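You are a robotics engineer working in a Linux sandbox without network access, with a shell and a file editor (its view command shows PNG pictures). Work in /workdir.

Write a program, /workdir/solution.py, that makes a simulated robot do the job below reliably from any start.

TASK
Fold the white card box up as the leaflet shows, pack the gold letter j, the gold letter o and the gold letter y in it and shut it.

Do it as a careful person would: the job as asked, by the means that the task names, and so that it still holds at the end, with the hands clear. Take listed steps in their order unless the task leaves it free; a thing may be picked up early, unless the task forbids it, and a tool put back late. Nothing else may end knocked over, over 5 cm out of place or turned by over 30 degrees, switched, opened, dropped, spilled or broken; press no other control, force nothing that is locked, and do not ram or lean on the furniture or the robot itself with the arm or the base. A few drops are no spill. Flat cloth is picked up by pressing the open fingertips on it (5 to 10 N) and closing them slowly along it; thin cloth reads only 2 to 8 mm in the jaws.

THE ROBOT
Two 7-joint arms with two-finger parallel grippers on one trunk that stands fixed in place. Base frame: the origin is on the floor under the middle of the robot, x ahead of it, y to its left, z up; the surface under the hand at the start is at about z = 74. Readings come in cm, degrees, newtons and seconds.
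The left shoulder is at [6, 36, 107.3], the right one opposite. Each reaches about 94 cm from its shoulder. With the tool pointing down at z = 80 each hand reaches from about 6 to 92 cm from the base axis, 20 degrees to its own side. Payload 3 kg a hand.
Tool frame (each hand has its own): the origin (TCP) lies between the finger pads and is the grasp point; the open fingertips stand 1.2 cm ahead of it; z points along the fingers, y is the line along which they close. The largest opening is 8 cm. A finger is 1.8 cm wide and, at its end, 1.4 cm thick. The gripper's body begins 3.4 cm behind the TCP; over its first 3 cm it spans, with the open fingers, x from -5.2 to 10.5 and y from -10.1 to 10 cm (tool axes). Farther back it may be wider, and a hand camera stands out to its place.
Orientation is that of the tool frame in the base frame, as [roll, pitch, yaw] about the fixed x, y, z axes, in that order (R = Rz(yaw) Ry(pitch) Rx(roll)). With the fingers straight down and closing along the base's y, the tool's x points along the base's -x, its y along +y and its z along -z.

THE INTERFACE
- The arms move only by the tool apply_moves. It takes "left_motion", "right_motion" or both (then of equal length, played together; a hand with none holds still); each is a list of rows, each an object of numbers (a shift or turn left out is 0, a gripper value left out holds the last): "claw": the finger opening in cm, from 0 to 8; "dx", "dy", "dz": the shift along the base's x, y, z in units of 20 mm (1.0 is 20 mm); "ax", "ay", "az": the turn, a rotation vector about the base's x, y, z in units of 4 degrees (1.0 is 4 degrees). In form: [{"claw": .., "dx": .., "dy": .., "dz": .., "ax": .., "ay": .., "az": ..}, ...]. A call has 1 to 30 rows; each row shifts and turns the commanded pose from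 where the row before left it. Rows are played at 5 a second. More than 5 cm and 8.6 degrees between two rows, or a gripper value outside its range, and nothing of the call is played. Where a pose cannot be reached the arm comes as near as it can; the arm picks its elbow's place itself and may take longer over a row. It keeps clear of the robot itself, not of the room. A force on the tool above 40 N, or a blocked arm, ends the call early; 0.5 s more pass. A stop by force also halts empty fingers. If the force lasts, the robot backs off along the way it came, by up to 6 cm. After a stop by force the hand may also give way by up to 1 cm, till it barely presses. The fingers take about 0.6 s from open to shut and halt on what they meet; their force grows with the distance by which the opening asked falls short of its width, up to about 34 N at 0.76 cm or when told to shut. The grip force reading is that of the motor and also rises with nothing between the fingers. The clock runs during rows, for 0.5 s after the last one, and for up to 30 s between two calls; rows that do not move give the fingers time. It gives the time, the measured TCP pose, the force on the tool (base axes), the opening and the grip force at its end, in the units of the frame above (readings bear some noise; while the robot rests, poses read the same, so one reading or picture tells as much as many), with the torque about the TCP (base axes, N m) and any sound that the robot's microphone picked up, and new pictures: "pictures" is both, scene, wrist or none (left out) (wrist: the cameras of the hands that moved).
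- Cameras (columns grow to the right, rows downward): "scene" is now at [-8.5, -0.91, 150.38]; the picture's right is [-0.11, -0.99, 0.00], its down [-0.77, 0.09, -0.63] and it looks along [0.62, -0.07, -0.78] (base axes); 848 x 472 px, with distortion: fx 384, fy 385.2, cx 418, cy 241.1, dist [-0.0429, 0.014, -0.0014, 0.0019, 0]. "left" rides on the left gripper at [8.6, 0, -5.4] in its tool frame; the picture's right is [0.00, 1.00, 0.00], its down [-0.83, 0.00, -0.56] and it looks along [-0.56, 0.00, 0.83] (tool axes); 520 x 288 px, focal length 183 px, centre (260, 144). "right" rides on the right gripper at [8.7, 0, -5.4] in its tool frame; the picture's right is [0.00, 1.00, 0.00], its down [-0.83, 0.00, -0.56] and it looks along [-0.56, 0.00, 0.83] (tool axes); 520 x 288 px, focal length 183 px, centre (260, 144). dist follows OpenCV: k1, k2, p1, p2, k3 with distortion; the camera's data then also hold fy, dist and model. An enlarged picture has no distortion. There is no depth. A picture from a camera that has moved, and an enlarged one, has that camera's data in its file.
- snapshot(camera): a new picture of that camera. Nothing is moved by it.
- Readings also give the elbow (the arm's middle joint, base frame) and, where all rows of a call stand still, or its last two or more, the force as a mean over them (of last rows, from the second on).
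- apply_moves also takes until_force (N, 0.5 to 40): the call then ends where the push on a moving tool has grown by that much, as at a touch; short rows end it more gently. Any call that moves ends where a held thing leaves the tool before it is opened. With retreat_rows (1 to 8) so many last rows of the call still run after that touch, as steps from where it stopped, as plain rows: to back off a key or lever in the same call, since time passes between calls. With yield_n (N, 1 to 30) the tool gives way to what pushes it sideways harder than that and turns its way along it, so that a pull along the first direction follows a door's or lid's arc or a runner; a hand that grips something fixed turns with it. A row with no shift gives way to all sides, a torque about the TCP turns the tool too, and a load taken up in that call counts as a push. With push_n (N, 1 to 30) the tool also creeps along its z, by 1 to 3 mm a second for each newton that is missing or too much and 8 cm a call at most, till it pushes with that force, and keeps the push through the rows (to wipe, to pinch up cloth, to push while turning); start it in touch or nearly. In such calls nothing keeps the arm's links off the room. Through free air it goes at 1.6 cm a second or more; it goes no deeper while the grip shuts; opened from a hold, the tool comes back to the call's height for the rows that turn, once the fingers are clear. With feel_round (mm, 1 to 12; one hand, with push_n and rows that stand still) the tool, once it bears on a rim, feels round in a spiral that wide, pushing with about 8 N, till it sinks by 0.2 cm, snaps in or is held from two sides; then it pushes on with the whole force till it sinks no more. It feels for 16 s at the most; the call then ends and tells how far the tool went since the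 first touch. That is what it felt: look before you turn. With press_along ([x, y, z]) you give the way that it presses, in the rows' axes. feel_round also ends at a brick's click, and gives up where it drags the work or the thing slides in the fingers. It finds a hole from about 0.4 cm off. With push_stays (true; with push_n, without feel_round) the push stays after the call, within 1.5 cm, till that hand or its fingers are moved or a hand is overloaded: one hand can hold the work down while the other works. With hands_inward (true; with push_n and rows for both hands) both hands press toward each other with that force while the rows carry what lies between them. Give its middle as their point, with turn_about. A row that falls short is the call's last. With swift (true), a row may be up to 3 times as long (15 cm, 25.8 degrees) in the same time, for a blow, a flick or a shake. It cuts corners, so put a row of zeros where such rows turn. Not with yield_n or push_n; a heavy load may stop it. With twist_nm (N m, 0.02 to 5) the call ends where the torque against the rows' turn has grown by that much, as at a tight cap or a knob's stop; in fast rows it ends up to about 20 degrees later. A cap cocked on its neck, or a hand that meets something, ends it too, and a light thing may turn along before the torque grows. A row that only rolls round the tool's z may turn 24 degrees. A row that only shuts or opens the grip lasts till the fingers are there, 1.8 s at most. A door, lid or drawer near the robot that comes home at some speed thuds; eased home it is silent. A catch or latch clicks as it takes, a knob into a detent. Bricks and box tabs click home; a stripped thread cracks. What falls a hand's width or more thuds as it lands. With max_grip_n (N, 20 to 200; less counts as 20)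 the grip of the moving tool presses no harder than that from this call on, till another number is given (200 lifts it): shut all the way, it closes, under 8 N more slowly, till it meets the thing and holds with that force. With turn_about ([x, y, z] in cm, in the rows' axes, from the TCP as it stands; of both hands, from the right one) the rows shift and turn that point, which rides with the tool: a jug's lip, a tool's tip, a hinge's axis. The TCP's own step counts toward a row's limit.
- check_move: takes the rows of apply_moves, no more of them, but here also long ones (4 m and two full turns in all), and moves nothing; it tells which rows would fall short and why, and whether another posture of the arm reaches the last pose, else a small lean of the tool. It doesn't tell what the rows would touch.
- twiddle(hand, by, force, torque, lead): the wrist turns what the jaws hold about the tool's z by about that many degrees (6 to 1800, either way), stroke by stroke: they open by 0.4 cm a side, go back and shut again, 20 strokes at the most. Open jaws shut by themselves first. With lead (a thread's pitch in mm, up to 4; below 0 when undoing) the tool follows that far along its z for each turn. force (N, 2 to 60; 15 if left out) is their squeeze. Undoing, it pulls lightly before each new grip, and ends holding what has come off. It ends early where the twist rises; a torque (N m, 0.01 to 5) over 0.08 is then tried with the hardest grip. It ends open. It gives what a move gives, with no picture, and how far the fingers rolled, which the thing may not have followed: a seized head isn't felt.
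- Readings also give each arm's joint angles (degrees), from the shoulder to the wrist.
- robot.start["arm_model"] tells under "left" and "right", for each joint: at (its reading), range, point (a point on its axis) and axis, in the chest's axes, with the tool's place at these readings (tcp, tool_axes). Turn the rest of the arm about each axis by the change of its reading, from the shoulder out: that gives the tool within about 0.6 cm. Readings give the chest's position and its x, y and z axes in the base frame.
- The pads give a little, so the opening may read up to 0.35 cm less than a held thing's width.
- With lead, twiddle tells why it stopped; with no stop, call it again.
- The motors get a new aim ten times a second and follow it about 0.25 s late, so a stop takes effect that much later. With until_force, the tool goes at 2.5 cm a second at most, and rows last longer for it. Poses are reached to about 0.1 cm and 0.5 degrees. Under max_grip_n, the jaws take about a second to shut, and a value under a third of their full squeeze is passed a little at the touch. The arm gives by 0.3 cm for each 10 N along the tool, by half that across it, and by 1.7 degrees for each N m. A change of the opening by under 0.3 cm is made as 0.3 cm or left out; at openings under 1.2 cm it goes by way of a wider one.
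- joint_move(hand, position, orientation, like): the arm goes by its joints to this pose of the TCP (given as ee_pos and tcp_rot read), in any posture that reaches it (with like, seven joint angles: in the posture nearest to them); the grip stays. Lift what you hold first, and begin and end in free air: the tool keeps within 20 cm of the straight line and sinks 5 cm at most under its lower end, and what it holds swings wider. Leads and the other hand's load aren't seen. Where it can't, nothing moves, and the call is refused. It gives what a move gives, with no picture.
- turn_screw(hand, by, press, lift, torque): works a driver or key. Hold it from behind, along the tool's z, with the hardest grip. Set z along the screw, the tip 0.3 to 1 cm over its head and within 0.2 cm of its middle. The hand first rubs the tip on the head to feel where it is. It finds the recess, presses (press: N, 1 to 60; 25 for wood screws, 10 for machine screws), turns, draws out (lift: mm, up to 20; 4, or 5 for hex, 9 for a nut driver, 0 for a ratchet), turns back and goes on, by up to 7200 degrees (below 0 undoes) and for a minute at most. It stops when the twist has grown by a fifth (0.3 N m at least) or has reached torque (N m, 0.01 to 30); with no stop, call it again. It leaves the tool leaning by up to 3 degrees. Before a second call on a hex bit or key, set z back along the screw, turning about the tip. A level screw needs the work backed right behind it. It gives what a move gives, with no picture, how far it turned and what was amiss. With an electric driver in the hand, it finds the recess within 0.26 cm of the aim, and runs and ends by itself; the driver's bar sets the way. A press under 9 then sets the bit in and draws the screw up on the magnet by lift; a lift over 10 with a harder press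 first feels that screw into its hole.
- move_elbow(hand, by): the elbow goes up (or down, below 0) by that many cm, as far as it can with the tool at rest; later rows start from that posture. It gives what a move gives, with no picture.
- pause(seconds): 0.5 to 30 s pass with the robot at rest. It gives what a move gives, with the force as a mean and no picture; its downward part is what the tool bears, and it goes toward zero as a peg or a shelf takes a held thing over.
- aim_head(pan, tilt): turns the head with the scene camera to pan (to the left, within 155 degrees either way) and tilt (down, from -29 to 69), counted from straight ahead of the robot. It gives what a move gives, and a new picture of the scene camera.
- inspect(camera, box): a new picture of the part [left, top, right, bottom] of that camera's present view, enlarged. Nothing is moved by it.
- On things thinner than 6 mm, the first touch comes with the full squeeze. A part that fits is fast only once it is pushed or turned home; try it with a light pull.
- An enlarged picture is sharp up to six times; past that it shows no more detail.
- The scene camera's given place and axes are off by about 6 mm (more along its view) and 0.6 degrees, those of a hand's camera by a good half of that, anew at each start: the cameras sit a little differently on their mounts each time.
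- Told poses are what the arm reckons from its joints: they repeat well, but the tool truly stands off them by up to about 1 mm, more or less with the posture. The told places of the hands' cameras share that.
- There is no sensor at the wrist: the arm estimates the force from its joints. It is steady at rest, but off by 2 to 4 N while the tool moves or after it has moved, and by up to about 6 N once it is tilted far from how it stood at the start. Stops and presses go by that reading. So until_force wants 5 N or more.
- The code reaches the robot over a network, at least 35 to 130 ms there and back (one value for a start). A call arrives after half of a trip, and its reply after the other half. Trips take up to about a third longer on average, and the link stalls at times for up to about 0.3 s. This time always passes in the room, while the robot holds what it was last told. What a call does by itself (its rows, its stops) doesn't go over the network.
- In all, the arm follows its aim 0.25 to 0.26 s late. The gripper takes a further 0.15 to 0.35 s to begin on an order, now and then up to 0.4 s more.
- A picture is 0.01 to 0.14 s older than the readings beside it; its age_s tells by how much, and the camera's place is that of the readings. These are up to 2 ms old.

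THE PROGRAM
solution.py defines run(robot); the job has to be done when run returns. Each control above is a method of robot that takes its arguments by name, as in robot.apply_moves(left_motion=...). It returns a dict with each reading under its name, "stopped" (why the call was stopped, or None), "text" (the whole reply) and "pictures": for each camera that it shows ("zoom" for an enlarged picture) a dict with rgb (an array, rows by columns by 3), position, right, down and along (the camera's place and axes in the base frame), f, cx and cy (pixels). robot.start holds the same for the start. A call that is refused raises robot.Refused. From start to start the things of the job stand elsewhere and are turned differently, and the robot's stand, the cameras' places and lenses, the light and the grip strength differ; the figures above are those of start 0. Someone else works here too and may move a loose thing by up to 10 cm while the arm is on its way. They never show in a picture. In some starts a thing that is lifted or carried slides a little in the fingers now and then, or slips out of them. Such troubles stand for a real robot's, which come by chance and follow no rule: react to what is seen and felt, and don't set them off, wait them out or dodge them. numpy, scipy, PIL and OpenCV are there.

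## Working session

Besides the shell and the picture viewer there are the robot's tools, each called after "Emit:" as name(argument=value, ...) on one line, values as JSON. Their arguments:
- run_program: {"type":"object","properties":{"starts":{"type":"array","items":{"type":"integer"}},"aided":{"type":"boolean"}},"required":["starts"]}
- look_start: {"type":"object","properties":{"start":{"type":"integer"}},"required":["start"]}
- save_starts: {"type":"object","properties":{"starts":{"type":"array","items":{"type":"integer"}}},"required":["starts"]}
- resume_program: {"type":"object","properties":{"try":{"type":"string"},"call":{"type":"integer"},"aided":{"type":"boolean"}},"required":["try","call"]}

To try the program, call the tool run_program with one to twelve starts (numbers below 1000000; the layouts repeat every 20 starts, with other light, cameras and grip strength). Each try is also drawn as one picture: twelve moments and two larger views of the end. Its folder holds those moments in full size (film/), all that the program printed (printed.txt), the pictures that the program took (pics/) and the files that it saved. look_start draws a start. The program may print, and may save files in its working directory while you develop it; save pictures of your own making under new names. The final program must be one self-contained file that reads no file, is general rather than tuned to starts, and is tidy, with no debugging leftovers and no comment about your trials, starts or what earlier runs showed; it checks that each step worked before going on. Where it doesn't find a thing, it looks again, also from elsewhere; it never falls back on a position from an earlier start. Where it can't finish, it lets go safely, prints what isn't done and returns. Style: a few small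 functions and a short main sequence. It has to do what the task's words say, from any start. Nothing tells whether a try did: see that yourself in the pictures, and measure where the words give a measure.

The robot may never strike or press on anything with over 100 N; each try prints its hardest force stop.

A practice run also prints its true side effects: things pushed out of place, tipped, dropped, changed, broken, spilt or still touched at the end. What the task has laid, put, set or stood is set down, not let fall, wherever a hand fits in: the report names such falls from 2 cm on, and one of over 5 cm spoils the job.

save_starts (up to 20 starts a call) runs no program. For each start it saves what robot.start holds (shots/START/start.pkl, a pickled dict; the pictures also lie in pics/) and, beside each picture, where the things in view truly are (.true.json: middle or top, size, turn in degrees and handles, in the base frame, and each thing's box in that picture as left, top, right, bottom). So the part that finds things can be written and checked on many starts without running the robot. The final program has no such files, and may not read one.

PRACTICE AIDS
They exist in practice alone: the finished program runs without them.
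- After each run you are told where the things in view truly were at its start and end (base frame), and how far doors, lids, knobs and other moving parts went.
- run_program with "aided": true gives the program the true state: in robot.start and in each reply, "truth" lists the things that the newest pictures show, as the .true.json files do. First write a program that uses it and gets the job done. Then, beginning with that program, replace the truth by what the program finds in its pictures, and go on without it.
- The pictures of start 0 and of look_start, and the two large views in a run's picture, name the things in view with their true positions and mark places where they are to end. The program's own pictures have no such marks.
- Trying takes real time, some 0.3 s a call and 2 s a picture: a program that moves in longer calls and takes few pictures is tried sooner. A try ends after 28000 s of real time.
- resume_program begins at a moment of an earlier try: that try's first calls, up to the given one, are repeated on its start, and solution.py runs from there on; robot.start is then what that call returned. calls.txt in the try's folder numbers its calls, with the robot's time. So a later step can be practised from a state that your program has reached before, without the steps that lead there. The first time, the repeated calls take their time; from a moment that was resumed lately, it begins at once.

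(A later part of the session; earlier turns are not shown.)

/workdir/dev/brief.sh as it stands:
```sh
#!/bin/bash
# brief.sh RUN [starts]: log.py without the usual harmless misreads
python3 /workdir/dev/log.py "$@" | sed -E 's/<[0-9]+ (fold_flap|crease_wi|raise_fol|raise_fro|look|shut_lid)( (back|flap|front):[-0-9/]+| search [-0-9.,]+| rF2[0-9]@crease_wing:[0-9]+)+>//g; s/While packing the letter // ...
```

Emit:
run_program(starts=[112,116,108,117,103,113,110,109], aided=true)

```text
start 112: the program ran to its end; ended at 748 s after 311 calls; force stops 5, the hardest at 51 N; side effects: none; picture: runs/082_start112/film.png
truly, at the start (base frame, cm): white card box middle [43.1, -17.3, 75.3], turned -180.0 degrees; gold letter j middle [62.0, 9.6, 76.0], turned -70.0 degrees; white card box inside top [43.1, -17.5, 75.5], turned -180.0 degrees; gold letter o middle [52.8, 8.9, 76.0], turned -25.0 degrees; gold letter y middle [32.3, 12.4, 76.0], turned 42.0 degrees; box leaflet middle [69.6, -20.0, 88.5], turned -90.0 degrees; white card box left back ear middle [54.4, -28.1, 75.3], turned to 0.0 degrees (shut 90.0, open 0.0); white card box back wall middle [43.1, -28.1, 75.3], turned to -0.0 degrees (shut 90.0, open 0.0); white card box left side middle [54.4, -17.3, 75.3], turned to -0.0 degrees (shut 90.0, open 0.0); packing board middle [53.9, -20.0, 74.6], turned -90.0 degrees; white card box left lid wing middle [53.4, -38.8, 75.3], turned to 0.0 degrees (shut 90.0, open 0.0); white card box lid middle [43.1, -38.4, 75.3], turned to 0.0 degrees (shut 90.0, open 0.0); white card box right back ear middle [31.8, -28.1, 75.3], turned to 0.0 degrees (shut 90.0, open 0.0); white card box left front ear middle [54.4, -6.6, 75.3], turned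 to -0.0 degrees (shut 90.0, open 0.0); white card box front wall middle [43.1, -6.5, 75.3], turned to -0.0 degrees (shut 90.0, open 0.0); white card box right side middle [31.8, -17.3, 75.3], turned to -0.0 degrees (shut 90.0, open 0.0)
truly, at the end (base frame, cm): white card box middle [43.5, -15.5, 75.3], turned -171.0 degrees; gold letter j middle [62.1, 9.5, 76.0], turned -70.0 degrees; white card box inside top [43.5, -15.7, 75.5], turned -171.0 degrees; gold letter o middle [52.8, 8.9, 76.0], turned -25.0 degrees; gold letter y middle [32.3, 12.4, 76.0], turned 42.0 degrees; white card box lid flap middle [47.9, -42.7, 85.1], turned to 63.5 degrees (shut 90.0, open 0.0); white card box inner wall middle [42.1, -6.8, 80.9], turned to 71.4 degrees (shut 90.0, open 0.0); white card box wall top middle [41.7, -4.3, 79.9], turned to 41.2 degrees (shut 90.0, open 0.0); white card box front wall middle [41.9, -5.9, 77.5], turned to 52.1 degrees (shut 90.0, open 0.0); white card box left front ear middle [48.1, -6.7, 78.2], turned to 87.4 degrees (shut 90.0, open 0.0); white card box lid middle [46.7, -35.5, 80.1], turned to -0.8 degrees (shut 90.0, open 0.0); white card box right lid wing middle [37.4, -36.7, 81.8], turned to 54.5 degrees (shut 90.0, open 0.0); white card box right front ear middle [36.4, -8.7, 78.2], turned to 89.4 degrees (shut 90.0, open 0.0); white card box left lid wing middle [55.9, -33.7, 81.8], turned to 54.6 degrees (shut 90.0, open 0.0); white card box left side middle [52.2, -14.1, 78.0], turned to 85.8 degrees (shut 90.0, open 0.0); white card box right side middle [34.8, -16.9, 78.0], turned to 85.9 degrees (shut 90.0, open 0.0)
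truly, parts that move: white card box left back ear turns from 90 (shut) to 0 (open) degrees: 0 at the start, -21.3 to 156 on the way, 90.1 at the end; white card box back wall turns from 90 (shut) to 0 (open) degrees: -0 at the start, -0.1 to 38 on the way, 22 at the end; white card box left side turns from 90 (shut) to 0 (open) degrees: -0 at the start, -0 to 145.5 on the way, 85.8 at the end; white card box left lid wing turns from 90 (shut) to 0 (open) degrees: 0 at the start, 0 to 103 on the way, 54.6 at the end; white card box lid turns from 90 (shut) to 0 (open) degrees: 0 at the start, -3.5 to 9.5 on the way, -0.8 at the end; white card box right back ear turns from 90 (shut) to 0 (open) degrees: 0 at the start, -21.5 to 156.2 on the way, 90 at the end; white card box left front ear turns from 90 (shut) to 0 (open) degrees: -0 at the start, -21 to 150 on the way, 87.4 at the end; white card box front wall turns from 90 (shut) to 0 (open) degrees: -0 at the start, -0.1 to 90.6 on the way, 52.1 at the end
Not finished: could not crease wing

start 116: the program ran to its end; ended at 905 s after 370 calls; force stops 2, the hardest at 40 N; side effects: none; picture: runs/082_start116/film.png
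truly, at the start (base frame, cm): white card box middle [67.6, -10.0, 75.3], turned 180.0 degrees; gold letter j middle [79.8, 16.3, 76.0], turned -40.0 degrees; white card box inside top [67.6, -10.2, 75.5], turned 180.0 degrees; gold letter o middle [70.6, 13.9, 76.0], turned -45.0 degrees; gold letter y middle [54.7, 11.4, 76.0], turned -55.0 degrees; white card box right back ear middle [56.2, -20.7, 75.3], turned to 0.0 degrees (shut 90.0, open 0.0); white card box right lid wing middle [57.2, -31.4, 75.3], turned to 0.0 degrees (shut 90.0, open 0.0); white card box right side middle [56.3, -9.9, 75.3], turned to -0.0 degrees (shut 90.0, open 0.0); white card box back wall middle [67.5, -20.8, 75.3], turned to -0.0 degrees (shut 90.0, open 0.0); white card box lid middle [67.5, -31.1, 75.3], turned to 0.0 degrees (shut 90.0, open 0.0); white card box right front ear middle [56.4, 0.8, 75.3], turned to -0.0 degrees (shut 90.0, open 0.0); white card box lid flap middle [67.4, -40.9, 75.3], turned to 0.0 degrees (shut 90.0, open 0.0); white card box inner wall middle [67.7, 6.8, 75.3], turned to -0.0 degrees (shut 90.0, open 0.0); white card box wall top middle [67.7, 3.8, 75.3], turned to -0.0 degrees (shut 90.0, open 0.0); white card box left back ear middle [78.8, -20.8, 75.3], turned to 0.0 degrees (shut 90.0, open 0.0); white card box left lid wing middle [77.7, -31.5, 75.3], turned to 0.0 degrees (shut 90.0, open 0.0)
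truly, at the end (base frame, cm): white card box middle [61.0, -16.0, 75.3], turned 178.0 degrees; gold letter j middle [54.1, -6.7, 77.4], turned -90.0 degrees; white card box inside top [61.0, -16.2, 75.5], turned 178.0 degrees; gold letter o middle [60.1, -13.6, 76.3], turned 78.0 degrees; gold letter y middle [65.7, -12.3, 76.3], turned -5.0 degrees; white card box lid flap middle [60.2, -42.5, 87.0], turned to 61.5 degrees (shut 90.0, open 0.0); white card box right lid wing middle [52.3, -34.8, 83.1], turned to 92.3 degrees (shut 90.0, open 0.0); white card box lid middle [60.4, -35.8, 81.2], turned to 3.5 degrees (shut 90.0, open 0.0); white card box left lid wing middle [68.7, -35.4, 83.1], turned to 88.3 degrees (shut 90.0, open 0.0); white card box wall top middle [61.3, -8.2, 80.7], turned to 86.5 degrees (shut 90.0, open 0.0); white card box right back ear middle [55.0, -23.6, 78.0], turned to 92.1 degrees (shut 90.0, open 0.0); white card box back wall middle [60.7, -26.6, 76.5], turned to 24.6 degrees (shut 90.0, open 0.0); white card box left back ear middle [66.5, -24.0, 78.1], turned to 90.1 degrees (shut 90.0, open 0.0); white card box front wall middle [61.3, -7.9, 78.0], turned to 89.5 degrees (shut 90.0, open 0.0); white card box inner wall middle [61.2, -8.6, 78.1], turned to 92.7 degrees (shut 90.0, open 0.0); white card box left side middle [69.7, -16.3, 78.0], turned to 89.0 degrees (shut 90.0, open 0.0)
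truly, parts that move: white card box right back ear turns from 90 (shut) to 0 (open) degrees: 0 at the start, -12.9 to 159.6 on the way, 92.1 at the end; white card box right lid wing turns from 90 (shut) to 0 (open) degrees: 0 at the start, 0 to 156.1 on the way, 92.3 at the end; white card box right side turns from 90 (shut) to 0 (open) degrees: -0 at the start, -1.4 to 142.3 on the way, 89 at the end; white card box back wall turns from 90 (shut) to 0 (open) degrees: -0 at the start, -2.3 to 36.2 on the way, 24.6 at the end; white card box lid turns from 90 (shut) to 0 (open) degrees: 0 at the start, -1 to 15.7 on the way, 3.5 at the end; white card box right front ear turns from 90 (shut) to 0 (open) degrees: -0 at the start, -12.7 to 151.9 on the way, 89.6 at the end; white card box lid flap turns from 90 (shut) to 0 (open) degrees: 0 at the start, -10.1 to 115 on the way, 61.5 at the end; white card box inner wall turns from 90 (shut) to 0 (open) degrees: -0 at the start, -3.1 to 108.2 on the way, 92.7 at the end
Not finished: the letter y is nowhere to be seen

start 108: the program ran to its end; ended at 826 s after 338 calls; force stops 0; side effects: none; picture: runs/082_start108/film.png
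truly, at the start (base frame, cm): white card box middle [60.2, -9.3, 75.3], turned -178.0 degrees; gold letter j middle [78.1, 20.3, 76.0], turned -164.0 degrees; white card box inside top [60.2, -9.5, 75.5], turned -178.0 degrees; gold letter o middle [59.6, 17.2, 76.0], turned -92.0 degrees; gold letter y middle [70.4, 16.5, 76.0], turned 7.0 degrees; white card box right side middle [48.8, -9.7, 75.3], turned to -0.0 degrees (shut 90.0, open 0.0); white card box right back ear middle [49.2, -20.4, 75.3], turned to 0.0 degrees (shut 90.0, open 0.0); white card box back wall middle [60.5, -20.1, 75.3], turned to -0.0 degrees (shut 90.0, open 0.0); white card box right front ear middle [48.5, 1.1, 75.3], turned to -0.0 degrees (shut 90.0, open 0.0); white card box front wall middle [59.8, 1.5, 75.3], turned to -0.0 degrees (shut 90.0, open 0.0); white card box inner wall middle [59.6, 7.4, 75.3], turned to -0.0 degrees (shut 90.0, open 0.0); white card box right lid wing middle [50.6, -31.1, 75.3], turned to 0.0 degrees (shut 90.0, open 0.0); white card box lid middle [60.8, -30.4, 75.3], turned to 0.0 degrees (shut 90.0, open 0.0); white card box wall top middle [59.7, 4.5, 75.3], turned to -0.0 degrees (shut 90.0, open 0.0); white card box left side middle [71.5, -9.0, 75.3], turned to -0.0 degrees (shut 90.0, open 0.0); packing board middle [71.0, -11.6, 74.6], turned -88.0 degrees
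truly, at the end (base frame, cm): white card box wall top middle [56.4, -4.4, 80.7], turned to 76.8 degrees (shut 90.0, open 0.0); white card box front wall middle [56.3, -4.1, 78.0], turned to 89.6 degrees (shut 90.0, open 0.0); white card box inner wall middle [56.4, -4.8, 78.2], turned to 102.2 degrees (shut 90.0, open 0.0); white card box lid flap middle [56.4, -5.2, 77.8], turned to 85.1 degrees (shut 90.0, open 0.0); white card box lid middle [56.8, -12.9, 80.3], turned to 94.7 degrees (shut 90.0, open 0.0); white card box right lid wing middle [48.6, -13.1, 78.3], turned to 89.0 degrees (shut 90.0, open 0.0); white card box right side middle [48.1, -12.7, 78.0], turned to 89.7 degrees (shut 90.0, open 0.0); white card box left side middle [65.4, -11.8, 78.0], turned to 89.7 degrees (shut 90.0, open 0.0); white card box back wall middle [57.2, -20.5, 78.0], turned to 87.8 degrees (shut 90.0, open 0.0); packing board middle [71.1, -11.7, 74.6], turned -88.0 degrees; box leaflet middle [86.8, -11.2, 88.5], turned -88.0 degrees
truly, parts that move: white card box right side turns from 90 (shut) to 0 (open) degrees: -0 at the start, -1.6 to 144 on the way, 89.7 at the end; white card box right back ear turns from 90 (shut) to 0 (open) degrees: 0 at the start, -17.5 to 157.9 on the way, 89.9 at the end; white card box back wall turns from 90 (shut) to 0 (open) degrees: -0 at the start, -2.2 to 90.5 on the way, 87.8 at the end; white card box right front ear turns from 90 (shut) to 0 (open) degrees: -0 at the start, -17.2 to 155.7 on the way, 89.6 at the end; white card box front wall turns from 90 (shut) to 0 (open) degrees: -0 at the start, -0.1 to 90.6 on the way, 89.6 at the end; white card box inner wall turns from 90 (shut) to 0 (open) degrees: -0 at the start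, -5 to 109 on the way, 102.2 at the end; white card box right lid wing turns from 90 (shut) to 0 (open) degrees: 0 at the start, 0 to 151 on the way, 89 at the end; white card box lid turns from 90 (shut) to 0 (open) degrees: 0 at the start, -2.8 to 94.7 on the way, 94.7 at the end

start 117: the program ran to its end; ended at 689 s after 283 calls; force stops 6, the hardest at 61 N; side effects: none; picture: runs/082_start117/film.png
truly, at the start (base frame, cm): white card box middle [58.6, -14.7, 75.3], turned -179.0 degrees; gold letter j middle [76.6, 9.9, 76.0], turned 142.0 degrees; white card box inside top [58.6, -14.9, 75.5], turned -179.0 degrees; gold letter o middle [64.4, 10.3, 76.0], turned -59.0 degrees; gold letter y middle [54.2, 9.5, 76.0], turned 116.0 degrees; white card box back wall middle [58.8, -25.5, 75.3], turned to -0.0 degrees (shut 90.0, open 0.0); white card box right back ear middle [47.5, -25.7, 75.3], turned to 0.0 degrees (shut 90.0, open 0.0); white card box lid middle [59.1, -35.8, 75.3], turned to 0.0 degrees (shut 90.0, open 0.0); white card box right lid wing middle [48.9, -36.4, 75.3], turned to 0.0 degrees (shut 90.0, open 0.0); white card box inner wall middle [58.2, 2.0, 75.3], turned to -0.0 degrees (shut 90.0, open 0.0); white card box left back ear middle [70.1, -25.2, 75.3], turned to 0.0 degrees (shut 90.0, open 0.0); white card box right side middle [47.3, -15.0, 75.3], turned to -0.0 degrees (shut 90.0, open 0.0); white card box left lid wing middle [69.3, -35.9, 75.3], turned to 0.0 degrees (shut 90.0, open 0.0); packing board middle [69.5, -17.1, 74.6], turned -89.0 degrees; white card box wall top middle [58.3, -0.9, 75.3], turned to -0.0 degrees (shut 90.0, open 0.0); white card box left side middle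 [69.9, -14.4, 75.3], turned to -0.0 degrees (shut 90.0, open 0.0)
truly, at the end (base frame, cm): white card box middle [54.4, -16.2, 75.3], turned -173.0 degrees; gold letter j middle [76.6, 9.9, 76.0], turned 142.0 degrees; white card box inside top [54.4, -16.3, 75.5], turned -173.0 degrees; gold letter o middle [64.5, 10.3, 76.0], turned -59.0 degrees; gold letter y middle [54.3, 9.5, 76.0], turned 116.0 degrees; white card box lid flap middle [57.8, -43.7, 84.7], turned to 64.5 degrees (shut 90.0, open 0.0); white card box inner wall middle [53.3, -7.3, 81.0], turned to 70.9 degrees (shut 90.0, open 0.0); white card box wall top middle [53.0, -4.8, 79.9], turned to 40.1 degrees (shut 90.0, open 0.0); white card box lid middle [56.9, -36.3, 79.9], turned to -0.9 degrees (shut 90.0, open 0.0); white card box right lid wing middle [47.6, -37.2, 81.5], turned to 54.6 degrees (shut 90.0, open 0.0); white card box front wall middle [53.2, -6.4, 77.5], turned to 52.0 degrees (shut 90.0, open 0.0); white card box left lid wing middle [66.2, -34.9, 81.5], turned to 54.1 degrees (shut 90.0, open 0.0); white card box left front ear middle [59.4, -7.5, 78.2], turned to 86.3 degrees (shut 90.0, open 0.0); white card box right front ear middle [47.5, -8.9, 78.3], turned to 86.1 degrees (shut 90.0, open 0.0); white card box left side middle [63.2, -15.1, 78.0], turned to 85.0 degrees (shut 90.0, open 0.0); white card box right side middle [45.6, -17.3, 78.0], turned to 84.3 degrees (shut 90.0, open 0.0)
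truly, parts that move: white card box back wall turns from 90 (shut) to 0 (open) degrees: -0 at the start, -2.2 to 36.2 on the way, 20.9 at the end; white card box right back ear turns from 90 (shut) to 0 (open) degrees: 0 at the start, -13.7 to 159 on the way, 91.9 at the end; white card box lid turns from 90 (shut) to 0 (open) degrees: 0 at the start, -3.6 to 10.6 on the way, -0.9 at the end; white card box right lid wing turns from 90 (shut) to 0 (open) degrees: 0 at the start, 0 to 103.1 on the way, 54.6 at the end; white card box inner wall turns from 90 (shut) to 0 (open) degrees: -0 at the start, -0 to 122.5 on the way, 70.9 at the end; white card box left back ear turns from 90 (shut) to 0 (open) degrees: 0 at the start, -17.2 to 152.9 on the way, 88.3 at the end; white card box right side turns from 90 (shut) to 0 (open) degrees: -0 at the start, -2 to 142.6 on the way, 84.3 at the end; white card box left lid wing turns from 90 (shut) to 0 (open) degrees: 0 at the start, 0 to 102.1 on the way, 54.1 at the end
Not finished: could not crease wing

start 103: the program ran to its end; ended at 752 s after 311 calls; force stops 3, the hardest at 48 N; side effects: none; picture: runs/082_start103/film.png
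truly, at the start (base frame, cm): white card box middle [62.8, -24.3, 75.3], turned -176.0 degrees; gold letter j middle [74.5, 3.3, 76.0], turned -164.0 degrees; white card box inside top [62.8, -24.4, 75.5], turned -176.0 degrees; gold letter o middle [82.1, 9.2, 76.0], turned -3.0 degrees; gold letter y middle [52.4, 8.1, 76.0], turned 74.0 degrees; white card box back wall middle [63.6, -35.1, 75.3], turned to -0.0 degrees (shut 90.0, open 0.0); white card box right back ear middle [52.3, -35.8, 75.3], turned to 0.0 degrees (shut 90.0, open 0.0); white card box right side middle [51.5, -25.1, 75.3], turned to 0.0 degrees (shut 90.0, open 0.0); white card box lid middle [64.3, -45.3, 75.3], turned to -0.0 degrees (shut 90.0, open 0.0); white card box left back ear middle [74.8, -34.2, 75.3], turned to 0.0 degrees (shut 90.0, open 0.0); white card box left side middle [74.1, -23.5, 75.3], turned to -0.0 degrees (shut 90.0, open 0.0); white card box right lid wing middle [54.1, -46.4, 75.3], turned to 0.0 degrees (shut 90.0, open 0.0); white card box front wall middle [62.0, -13.5, 75.3], turned to -0.0 degrees (shut 90.0, open 0.0); white card box right front ear middle [50.8, -14.3, 75.3], turned to -0.0 degrees (shut 90.0, open 0.0); white card box wall top middle [61.8, -10.5, 75.3], turned to -0.0 degrees (shut 90.0, open 0.0); white card box left lid wing middle [74.5, -44.9, 75.3], turned to 0.0 degrees (shut 90.0, open 0.0)
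truly, at the end (base frame, cm): white card box middle [60.1, -25.1, 75.3], turned 179.0 degrees; gold letter j middle [74.6, 3.3, 76.0], turned -164.0 degrees; white card box inside top [60.1, -25.3, 75.5], turned 179.0 degrees; gold letter o middle [82.1, 9.2, 76.0], turned -3.0 degrees; gold letter y middle [52.4, 8.0, 76.0], turned 74.0 degrees; white card box inner wall middle [60.2, -15.2, 80.7], turned to 65.6 degrees (shut 90.0, open 0.0); white card box right front ear middle [54.2, -17.1, 78.3], turned to 88.0 degrees (shut 90.0, open 0.0); white card box wall top middle [60.2, -12.9, 79.2], turned to 45.1 degrees (shut 90.0, open 0.0); white card box front wall middle [60.2, -14.9, 77.1], turned to 40.9 degrees (shut 90.0, open 0.0); white card box right side middle [51.1, -25.0, 78.0], turned to 84.2 degrees (shut 90.0, open 0.0); white card box left front ear middle [66.1, -17.2, 78.2], turned to 86.1 degrees (shut 90.0, open 0.0); white card box right back ear middle [53.9, -32.8, 78.3], turned to 90.9 degrees (shut 90.0, open 0.0); white card box lid flap middle [59.7, -51.3, 87.3], turned to 62.2 degrees (shut 90.0, open 0.0); white card box left side middle [68.9, -25.2, 78.0], turned to 85.0 degrees (shut 90.0, open 0.0); white card box left back ear middle [65.9, -33.0, 78.2], turned to 89.2 degrees (shut 90.0, open 0.0); white card box back wall middle [59.9, -35.7, 76.5], turned to 25.4 degrees (shut 90.0, open 0.0)
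truly, parts that move: white card box back wall turns from 90 (shut) to 0 (open) degrees: -0 at the start, -0.5 to 35.8 on the way, 25.4 at the end; white card box right back ear turns from 90 (shut) to 0 (open) degrees: 0 at the start, -13.8 to 157.9 on the way, 90.9 at the end; white card box right side turns from 90 (shut) to 0 (open) degrees: 0 at the start, -2.1 to 142.7 on the way, 84.2 at the end; white card box lid turns from 90 (shut) to 0 (open) degrees: -0 at the start, -1 to 16.4 on the way, 4 at the end; white card box left back ear turns from 90 (shut) to 0 (open) degrees: 0 at the start, -17.8 to 153.9 on the way, 89.2 at the end; white card box left side turns from 90 (shut) to 0 (open) degrees: -0 at the start, -0 to 144.2 on the way, 85 at the end; white card box right lid wing turns from 90 (shut) to 0 (open) degrees: 0 at the start, 0 to 140.5 on the way, 82.4 at the end; white card box front wall turns from 90 (shut) to 0 (open) degrees: -0 at the start, -0.3 to 90.6 on the way, 40.9 at the end
Not finished: stopped in row 14 (left hand): the force on the tool passed its limit at 45

start 113: the program ran to its end; ended at 883 s after 360 calls; force stops 1, the hardest at 40 N; side effects: none; picture: runs/082_start113/film.png
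truly, at the start (base frame, cm): white card box middle [61.3, -21.1, 75.3], turned 177.0 degrees; gold letter j middle [77.6, 2.7, 76.0], turned -60.0 degrees; white card box inside top [61.2, -21.2, 75.5], turned 177.0 degrees; gold letter o middle [62.0, 2.2, 76.0], turned -30.0 degrees; gold letter y middle [49.9, 2.1, 76.0], turned 151.0 degrees; white card box right back ear middle [49.4, -31.2, 75.3], turned to 0.0 degrees (shut 90.0, open 0.0); white card box right side middle [50.0, -20.5, 75.3], turned to -0.0 degrees (shut 90.0, open 0.0); white card box right lid wing middle [49.9, -42.0, 75.3], turned to 0.0 degrees (shut 90.0, open 0.0); white card box inner wall middle [62.2, -4.3, 75.3], turned to -0.0 degrees (shut 90.0, open 0.0); white card box back wall middle [60.7, -31.9, 75.3], turned to -0.0 degrees (shut 90.0, open 0.0); white card box wall top middle [62.0, -7.3, 75.3], turned to -0.0 degrees (shut 90.0, open 0.0); white card box lid middle [60.1, -42.2, 75.3], turned to 0.0 degrees (shut 90.0, open 0.0); red t-shirt middle [81.0, 27.5, 77.6], its own corners (two of the hem, then the upper outer ends) [[80.6, 35.4, 74.5], [81.4, 28.2, 74.5], [71.2, 22.6, 74.5], [88.7, 33.0, 74.5]], the middle of its top edge [78.7, 19.1, 74.9], 20% lying open; shirt basket middle [80.1, 27.8, 78.0], turned -180.0 degrees; white card box front wall middle [61.8, -10.3, 75.3], turned to -0.0 degrees (shut 90.0, open 0.0); white card box right front ear middle [50.5, -9.7, 75.3], turned to -0.0 degrees (shut 90.0, open 0.0)
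truly, at the end (base frame, cm): white card box inner wall middle [54.6, -6.1, 80.8], turned to 64.7 degrees (shut 90.0, open 0.0); white card box wall top middle [54.6, -3.8, 79.2], turned to 46.1 degrees (shut 90.0, open 0.0); white card box lid flap middle [54.5, -8.7, 77.8], turned to 78.0 degrees (shut 90.0, open 0.0); white card box front wall middle [54.6, -5.8, 77.1], turned to 41.3 degrees (shut 90.0, open 0.0); white card box right front ear middle [48.8, -7.8, 78.0], turned to 86.3 degrees (shut 90.0, open 0.0); white card box left front ear middle [60.3, -8.1, 78.0], turned to 86.2 degrees (shut 90.0, open 0.0); white card box lid middle [54.3, -16.7, 80.3], turned to 94.5 degrees (shut 90.0, open 0.0); white card box right side middle [45.6, -15.8, 78.0], turned to 89.9 degrees (shut 90.0, open 0.0); white card box left side middle [63.0, -16.2, 78.0], turned to 89.8 degrees (shut 90.0, open 0.0); white card box back wall middle [54.1, -24.2, 78.0], turned to 88.1 degrees (shut 90.0, open 0.0); packing board middle [72.0, -24.4, 74.6], turned -93.0 degrees; box leaflet middle [87.6, -25.2, 88.5], turned -93.0 degrees
truly, parts that move: white card box right back ear turns from 90 (shut) to 0 (open) degrees: 0 at the start, -16.1 to 158.8 on the way, 93 at the end; white card box right side turns from 90 (shut) to 0 (open) degrees: -0 at the start, -1 to 143.5 on the way, 89.9 at the end; white card box right lid wing turns from 90 (shut) to 0 (open) degrees: 0 at the start, 0 to 156.3 on the way, 92.2 at the end; white card box inner wall turns from 90 (shut) to 0 (open) degrees: -0 at the start, -5.6 to 112 on the way, 64.7 at the end; white card box back wall turns from 90 (shut) to 0 (open) degrees: -0 at the start, -2.3 to 90.8 on the way, 88.1 at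 the end; white card box wall top turns from 90 (shut) to 0 (open) degrees: -0 at the start, -0.5 to 82.1 on the way, 46.1 at the end; white card box lid turns from 90 (shut) to 0 (open) degrees: 0 at the start, -2.9 to 94.5 on the way, 94.5 at the end; white card box front wall turns from 90 (shut) to 0 (open) degrees: -0 at the start, -0.1 to 90.6 on the way, 41.3 at the end

start 110: the program ran to its end; ended at 897 s after 359 calls; force stops 1, the hardest at 40 N; side effects: none; picture: runs/082_start110/film.png
truly, at the start (base frame, cm): white card box middle [68.0, -19.8, 75.3], turned -174.0 degrees; gold letter j middle [82.9, 12.5, 76.0], turned -110.0 degrees; white card box inside top [68.0, -19.9, 75.5], turned -174.0 degrees; gold letter o middle [67.8, 4.3, 76.0], turned 161.0 degrees; gold letter y middle [51.9, 0.1, 76.0], turned -76.0 degrees; white card box right side middle [56.7, -21.0, 75.3], turned to -0.0 degrees (shut 90.0, open 0.0); white card box right front ear middle [55.6, -10.3, 75.3], turned to -0.0 degrees (shut 90.0, open 0.0); white card box right back ear middle [57.9, -31.7, 75.3], turned to 0.0 degrees (shut 90.0, open 0.0); white card box front wall middle [66.8, -9.0, 75.3], turned to -0.0 degrees (shut 90.0, open 0.0); white card box back wall middle [69.1, -30.5, 75.3], turned to -0.0 degrees (shut 90.0, open 0.0); white card box wall top middle [66.5, -6.0, 75.3], turned to -0.0 degrees (shut 90.0, open 0.0); white card box right lid wing middle [60.1, -42.2, 75.3], turned to 0.0 degrees (shut 90.0, open 0.0); white card box inner wall middle [66.1, -3.1, 75.3], turned to -0.0 degrees (shut 90.0, open 0.0); white card box lid middle [70.2, -40.8, 75.3], turned to 0.0 degrees (shut 90.0, open 0.0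); white card box left side middle [79.2, -18.5, 75.3], turned to -0.0 degrees (shut 90.0, open 0.0); packing board middle [79.0, -21.3, 74.6], turned -84.0 degrees
truly, at the end (base frame, cm): white card box inner wall middle [60.6, -5.2, 80.8], turned to 63.5 degrees (shut 90.0, open 0.0); white card box wall top middle [61.1, -3.0, 79.2], turned to 45.2 degrees (shut 90.0, open 0.0); white card box right front ear middle [54.6, -5.9, 78.0], turned to 86.2 degrees (shut 90.0, open 0.0); white card box front wall middle [60.7, -5.0, 77.1], turned to 40.8 degrees (shut 90.0, open 0.0); white card box lid flap middle [60.1, -7.8, 77.8], turned to 77.9 degrees (shut 90.0, open 0.0); white card box right side middle [50.0, -13.0, 78.0], turned to 89.8 degrees (shut 90.0, open 0.0); white card box right lid wing middle [50.4, -13.6, 78.2], turned to 91.1 degrees (shut 90.0, open 0.0); white card box lid middle [58.3, -15.6, 80.3], turned to 94.6 degrees (shut 90.0, open 0.0); white card box left front ear middle [65.8, -8.3, 78.0], turned to 86.2 degrees (shut 90.0, open 0.0); white card box back wall middle [56.7, -23.0, 78.0], turned to 88.0 degrees (shut 90.0, open 0.0); white card box left side middle [66.9, -16.8, 78.0], turned to 89.8 degrees (shut 90.0, open 0.0); packing board middle [79.1, -21.3, 74.6], turned -84.0 degrees
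truly, parts that move: white card box right side turns from 90 (shut) to 0 (open) degrees: -0 at the start, -1.2 to 144.3 on the way, 89.8 at the end; white card box right front ear turns from 90 (shut) to 0 (open) degrees: -0 at the start, -18 to 150.7 on the way, 86.2 at the end; white card box right back ear turns from 90 (shut) to 0 (open) degrees: 0 at the start, -18.2 to 158.2 on the way, 92.3 at the end; white card box front wall turns from 90 (shut) to 0 (open) degrees: -0 at the start, -0.1 to 90.6 on the way, 40.8 at the end; white card box back wall turns from 90 (shut) to 0 (open) degrees: -0 at the start, -0.3 to 90.7 on the way, 88 at the end; white card box wall top turns from 90 (shut) to 0 (open) degrees: -0 at the start, -0.4 to 79.9 on the way, 45.2 at the end; white card box right lid wing turns from 90 (shut) to 0 (open) degrees: 0 at the start, 0 to 154.4 on the way, 91.1 at the end; white card box inner wall turns from 90 (shut) to 0 (open) degrees: -0 at the start, -3.7 to 108.9 on the way, 63.5 at the end

start 109: the program ran to its end; ended at 677 s after 292 calls; force stops 4, the hardest at 45 N; side effects: none; picture: runs/082_start109/film.png
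truly, at the start (base frame, cm): white card box middle [51.1, -10.6, 75.3], turned 175.0 degrees; gold letter j middle [61.5, 24.3, 76.0], turned -28.0 degrees; white card box inside top [51.1, -10.8, 75.5], turned 175.0 degrees; gold letter o middle [49.4, 24.5, 76.0], turned -91.0 degrees; gold letter y middle [36.7, 22.4, 76.0], turned 98.0 degrees; white card box left back ear middle [61.5, -22.3, 75.3], turned to 0.0 degrees (shut 90.0, open 0.0); white card box back wall middle [50.2, -21.4, 75.3], turned to -0.0 degrees (shut 90.0, open 0.0); white card box left side middle [62.4, -11.5, 75.3], turned to -0.0 degrees (shut 90.0, open 0.0); white card box left lid wing middle [59.5, -32.8, 75.3], turned to 0.0 degrees (shut 90.0, open 0.0); red t-shirt middle [71.0, 47.5, 77.6], its own corners (two of the hem, then the upper outer ends) [[70.6, 55.4, 74.5], [71.4, 48.2, 74.5], [61.2, 42.6, 74.5], [78.7, 53.0, 74.5]], the middle of its top edge [68.7, 39.1, 74.9], 20% lying open; shirt basket middle [70.1, 47.8, 78.0], turned -180.0 degrees; white card box lid middle [49.3, -31.6, 75.3], turned to 0.0 degrees (shut 90.0, open 0.0); box leaflet middle [77.1, -3.2, 88.5], turned -87.0 degrees; packing board middle [61.5, -4.1, 74.6], turned -87.0 degrees; white card box right back ear middle [39.0, -20.3, 75.3], turned to 0.0 degrees (shut 90.0, open 0.0); white card box left front ear middle [63.3, -0.8, 75.3], turned to -0.0 degrees (shut 90.0, open 0.0)
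truly, at the end (base frame, cm): white card box middle [49.0, -10.5, 75.3], turned -178.0 degrees; gold letter j middle [61.5, 24.3, 76.0], turned -28.0 degrees; white card box inside top [49.0, -10.7, 75.5], turned -178.0 degrees; gold letter o middle [49.4, 24.5, 76.0], turned -91.0 degrees; gold letter y middle [36.7, 22.4, 76.0], turned 98.0 degrees; white card box inner wall middle [48.8, -1.5, 81.1], turned to 66.4 degrees (shut 90.0, open 0.0); white card box wall top middle [48.7, 1.0, 79.8], turned to 42.4 degrees (shut 90.0, open 0.0); white card box front wall middle [48.7, -0.7, 77.4], turned to 51.2 degrees (shut 90.0, open 0.0); white card box lid flap middle [49.9, -39.9, 79.8], turned to 63.1 degrees (shut 90.0, open 0.0); white card box left front ear middle [54.7, -2.3, 78.2], turned to 86.6 degrees (shut 90.0, open 0.0); white card box right front ear middle [42.8, -2.7, 78.3], turned to 87.9 degrees (shut 90.0, open 0.0); white card box left lid wing middle [57.8, -31.4, 79.0], turned to 91.9 degrees (shut 90.0, open 0.0); white card box right lid wing middle [40.2, -31.9, 78.6], turned to 53.8 degrees (shut 90.0, open 0.0); white card box lid middle [49.6, -31.5, 76.9], turned to -1.1 degrees (shut 90.0, open 0.0); white card box left side middle [57.9, -10.2, 78.0], turned to 85.9 degrees (shut 90.0, open 0.0); white card box right side middle [40.1, -10.8, 78.0], turned to 84.3 degrees (shut 90.0, open 0.0)
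truly, parts that move: white card box left back ear turns from 90 (shut) to 0 (open) degrees: 0 at the start, -22.3 to 154.3 on the way, 89 at the end; white card box back wall turns from 90 (shut) to 0 (open) degrees: -0 at the start, -0.1 to 12.7 on the way, 7.4 at the end; white card box left side turns from 90 (shut) to 0 (open) degrees: -0 at the start, -0 to 145.9 on the way, 85.9 at the end; white card box left lid wing turns from 90 (shut) to 0 (open) degrees: 0 at the start, 0 to 155.7 on the way, 91.9 at the end; white card box lid turns from 90 (shut) to 0 (open) degrees: 0 at the start, -2.8 to 10 on the way, -1.1 at the end; white card box right back ear turns from 90 (shut) to 0 (open) degrees: 0 at the start, -14.1 to 158.4 on the way, 91.2 at the end; white card box left front ear turns from 90 (shut) to 0 (open) degrees: -0 at the start, -22 to 148.8 on the way, 86.6 at the end; white card box right lid wing turns from 90 (shut) to 0 (open) degrees: 0 at the start, 0 to 102.2 on the way, 53.8 at the end
Not finished: could not crease wing
```

```bash
cd /workdir; dev/brief.sh 082
```

```text
== 103: surv z75.16 look 26 <32 lift_side [park:489 l would meet the other arm 0.3/0.0]> 26 84 84 88 92 86 90 -0/31/4 41/39/1 90/79/100 <175 lock_fron k_front_wall:707 click, click> look 35/4 35/2/55 35/1/54 10/4/64 -0/1/88 8/2/82(mv -0.6,3.0,-1) {While trying to crease wing: STOP limit at 40 N} 7/2/82(ERR 0.11,-0.46,0.3) <286 crease_wi front:91/41 hold_front:722 stopped in row 14 (left hand): the force on the tool passed it> {While trying to crease wing: STOP limit at 48 N} 6/2/82(ERR 0.04,-0.39,0.3) <292 crease_wi front:90/41 hold_front:722 stopped in row 14 (left hand): the force on the tool passed it> 6/4 {Not finished: STOP limit at 45 N}
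== 108: surv z75.17 look 25 28 84 84 91 92 86 89 -0/31/3 44/31/2 90/84/95 <173 lock_fron front:79/90 C> 36/-0 <190 raise_lid front:80/90> 36/-1/54 <203 fold_wing front:80/90> 36/-1/54 14/-1/65 -0/-0/86 -0/-1/89 1/7(ERR 0.06,-0.31,-0.1) j:23,31 j:y-75 j:-1.9,3.1 grip 1.13/2.9 o:4,29 o:y-6 o:-1.1,-3.9 grip 3.53/6.4 y:15,28 y:y-87 y:4.6,-0.3 grip 1.12/4.4 23/7 88/95/88/95(ERR 0.36,-0.32,-0.0) <338 shut_lid front:78/90 lid:106/95 search -0.6,0.2,-0>
== 109: surv z75.21 look 24 27 84 85 88 92 86 90 -0/28/7 44/30/5 90/79/100C -0/-0 <187 raise_lid back:35/-0> -0/-2/55 <200 fold_wing back:37/-0> look -0/-1/54 <220 fold_wing back:33/-0> look 13/-1/64 9/-1/92(mv -0.4,3.9,2)(ERR 0.05,0.53,-0.7) {While trying to crease wing: STOP limit at 43 N} 9/-1/54(mv -0.0,-1.4,1)(ERR -0.00,0.68,-0.0) <270 crease_wi front:94/52 hold_front:722 stopped in row 14 (left hand): the force on the tool passed it> {While trying to crease wing: STOP limit at 45 N} 8/-1/54(mv 0.0,-1.6,1)(ERR -0.03,0.75,-0.2) <276 crease_wi front:95/52 hold_front:722 stopped in row 14 (left hand): the force on the tool passed it> {While trying to crease wing: STOP limit at 42 N} 8/-1/54(mv 0.0,-1.5,0)(ERR 0.03,0.74,0.2) <282 crease_wi front:95/52 hold_front:722 stopped in row 14 (left hand): the force on the tool passed it> {While trying to crease wing: STOP limit at 41 N} 7/-1/54(mv 0.0,-1.6,1)(ERR 0.05,0.36,-0.4) <288 crease_wi front:90/51 hold_front:722 stopped in row 14 (left hand): the force on the tool passed it> {Not finished: could not crease wing}
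== 110: surv z75.13 look 27 <32 lift_side [park:489 l would meet the other arm 1.3/0.0]> 27 84 84 88 92 86 91 -0/32/3 43/31/4 90/79/100 <170 lock_fron C [lock_front_wall:711 l would meet the other arm 0.5/0.0]> look 0/-0 <194 raise_lid back:35/0> 0/-2/55 <207 fold_wing back:39/0> 0/-2/54 <220 fold_wing back:38/0> 13/-1/65 {While trying to crease wing: STOP limit at 40 N} 0/-1/88 <255 crease_wi crease_wing:868 stopped in row 5 (right hand): the force on the tool passed it> -0/-0/91 1/7 look j:18,32 j:y-6 j:-2.3,3.9 p 1.12/3.9 o:5,21 o:y-96 o:-1.4,-3.7 grip 3.49/7.1 y:-10,13 y:y-156 {y: the hand met something on its way down} y:None y:-10,13 y:-10,13 y:y-48 y:4.2,-0.0 grip 5.07/6.1 30/7 88/95/88/95 
== 112: surv z75.18 look 26 28 85 85 {While trying to fold ear: STOP limit at 43 N} -8 <84 fold_ear hold_side:635 stopped in row 3 (right hand): the force on the tool passed it> {While trying to fold ear: stopped in row 1 (right hand): the arm was blocked (arm near the robot's body); the commanded pose is now the measured one} 89 <102 fold_ear release_side:641 stopped in row 1 (right hand): the arm was blocked (arm near t> 91 87 91 -0/8/30 44/10/26 90/81/98C 0/-0 <220 raise_lid back:35/0> 38/-2/55 look 38/-3/55 look 24/-0/64(mv 0.1,5.3,7)(ERR -0.18,0.63,-1.6) <283 fold_flap front:88/52 lid:14/-0 flap:107/64 search -0.1,2.3,-3> {While trying to crease wing: STOP limit at 44 N} 23/-1/55(mv 0.2,-0.8,2)(ERR -0.22,0.52,-0.9) <289 crease_wi front:79/52 flap:108/64 hold_front:722 stopped in row 14 (left hand): the force on the tool passed it> {While trying to crease wing: STOP limit at 44 N} 23/-1/55(mv 0.1,-1.4,1) <295 crease_wi front:81/52 flap:108/64 hold_front:722 stopped in row 14 (left hand): the force on the tool passed it> {While trying to crease wing: STOP limit at 51 N} 22/-1/55(mv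 -0.1,-1.0,-0) <301 crease_wi front:80/52 flap:108/64 hold_front:722 stopped in row 14 (left hand): the force on the tool passed it> {While trying to crease wing: STOP limit at 42 N} 22/-1/55 <307 cr
== 113: surv z75.22(ERR -0.12,-0.31,-0.3) look 26 27 84 85 90 93 86 91 -0/32/2 43/32/2(ERR -0.01,-0.34,-0.4) 90/80/99 <174 lock_fron k_front_wall:707 click, click> 36/-0(ERR -0.01,-0.29,0.1) 36/-3/54(ERR -0.13,-0.27,0.0) 36/-1/55(ERR -0.07,-0.26,0.0) 13/-2/65 -0/-0/89 {While trying to crease wing: STOP limit at 40 N} 0/-0/92 <272 crease_wi flap:94/64 crease_wing:868 stopped in row 5 (right hand): the force on the tool passed it> 0/8(ERR 0.01,-0.29,-0.3) look(mv -0.0,3.2,-2) j:23,19 j:y-74 {j: the fingers missed it} j:None j:18,23 j:18,23 j:y-150 j:-1.7,3.2 grip 1.15/2.8 o:7,18(ERR0.3) o:y-114 o:-1.7,-3.9 grip 3.55/7.2 y:-5,18 y:y-135 y:4.7,-0.7 grip 1.15/2.9 21/7 88/94/88/94(ERR -0.06,-0.39,-0.1) 
== 116: surv z75.14 look 27 27 83 85 88 93 86 91 -0/30/4 43/30/4 90/78/101C 90/89/91 look 36/2 36/2/55 36/2/54 36/2/64 {While trying to crease wing: STOP limit at 40 N} 0/-0/88 <288 crease_wi crease_wing:868 stopped in row 4 (right hand): the force on the tool passed it> 0/-0/92 0/4 look j:13,30 j:y-120 {j: STOP limit at 40 N} j:None grip 1.12/3.8 y_letter:1109 STOP j:None j:-8.4,1.0(ERR1.6)(tilt90 z2.3) o:5,26 o:y-114 o:-1.7,-3.7(ERR0.3) grip 3.48/6.8 y:-11,21 y:y-135 y:None p 1.12/3.2 y:None y:None y:None {Not finished: the letter y is nowhere to be seen}
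== 117: surv z75.17 look 26 25 84 84 86 93 86 89 -0/7/31 44/10/24 90/78/101C 36/-0 36/-2/54 36/-2/55 23/-0/64(mv -0.3,4.1,-2)(ERR 0.16,0.82,-0.0) <243 fold_flap front:88/52 flap:40/64 sN:94/84 search 2.2,2.6,-11> {While trying to fold flap: STOP limit at 40 N} 22/-1/64(mv -0.2,-1.0,1)(ERR 0.10,0.74,-0.4) <249 fold_flap front:99/52 flap:38/64 sN:95/84 hold_front:722 stopped in row 13 (left hand): the force on the tool passed it> {While trying to fold flap: STOP limit at 44 N} 22/-1/64(mv -0.3,-1.6,0)(ERR 0.11,0.99,-0.1) <255 fold_flap front:100/52 sN:95/84 hold_front:722 stopped in row 14 (left hand): the force on the tool passed it> {While trying to crease wing: STOP limit at 61 N} 22/-1/54(mv -0.3,-1.8,0)(ERR 0.05,0.76,-0.2) <261 crease_wi front:98/52 sN:94/84 hold_front:722 stopped in row 14 (left hand): the force on the tool passed it> {While trying to crease wing: STOP limit at 44 N} 21/-1/54(mv -0.1,-1.7,0)(ERR 0.07,0.78,0.3) <267 crease_wi front:99/52 sN:94/84 hold_front:722 stopped in row 14 (left hand): the force on the tool passed it> {While trying to crease wing: STOP limit at 44 N} 21/-1/54(mv -0.2,-1.7,1)(ERR 0.07,0.77,-0.4) <273 crease_wi front:100/52 sN:94/84 hold_front:722 stopped in row 14 (left hand): the force on the tool passed it> {While trying to crease wing:
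```

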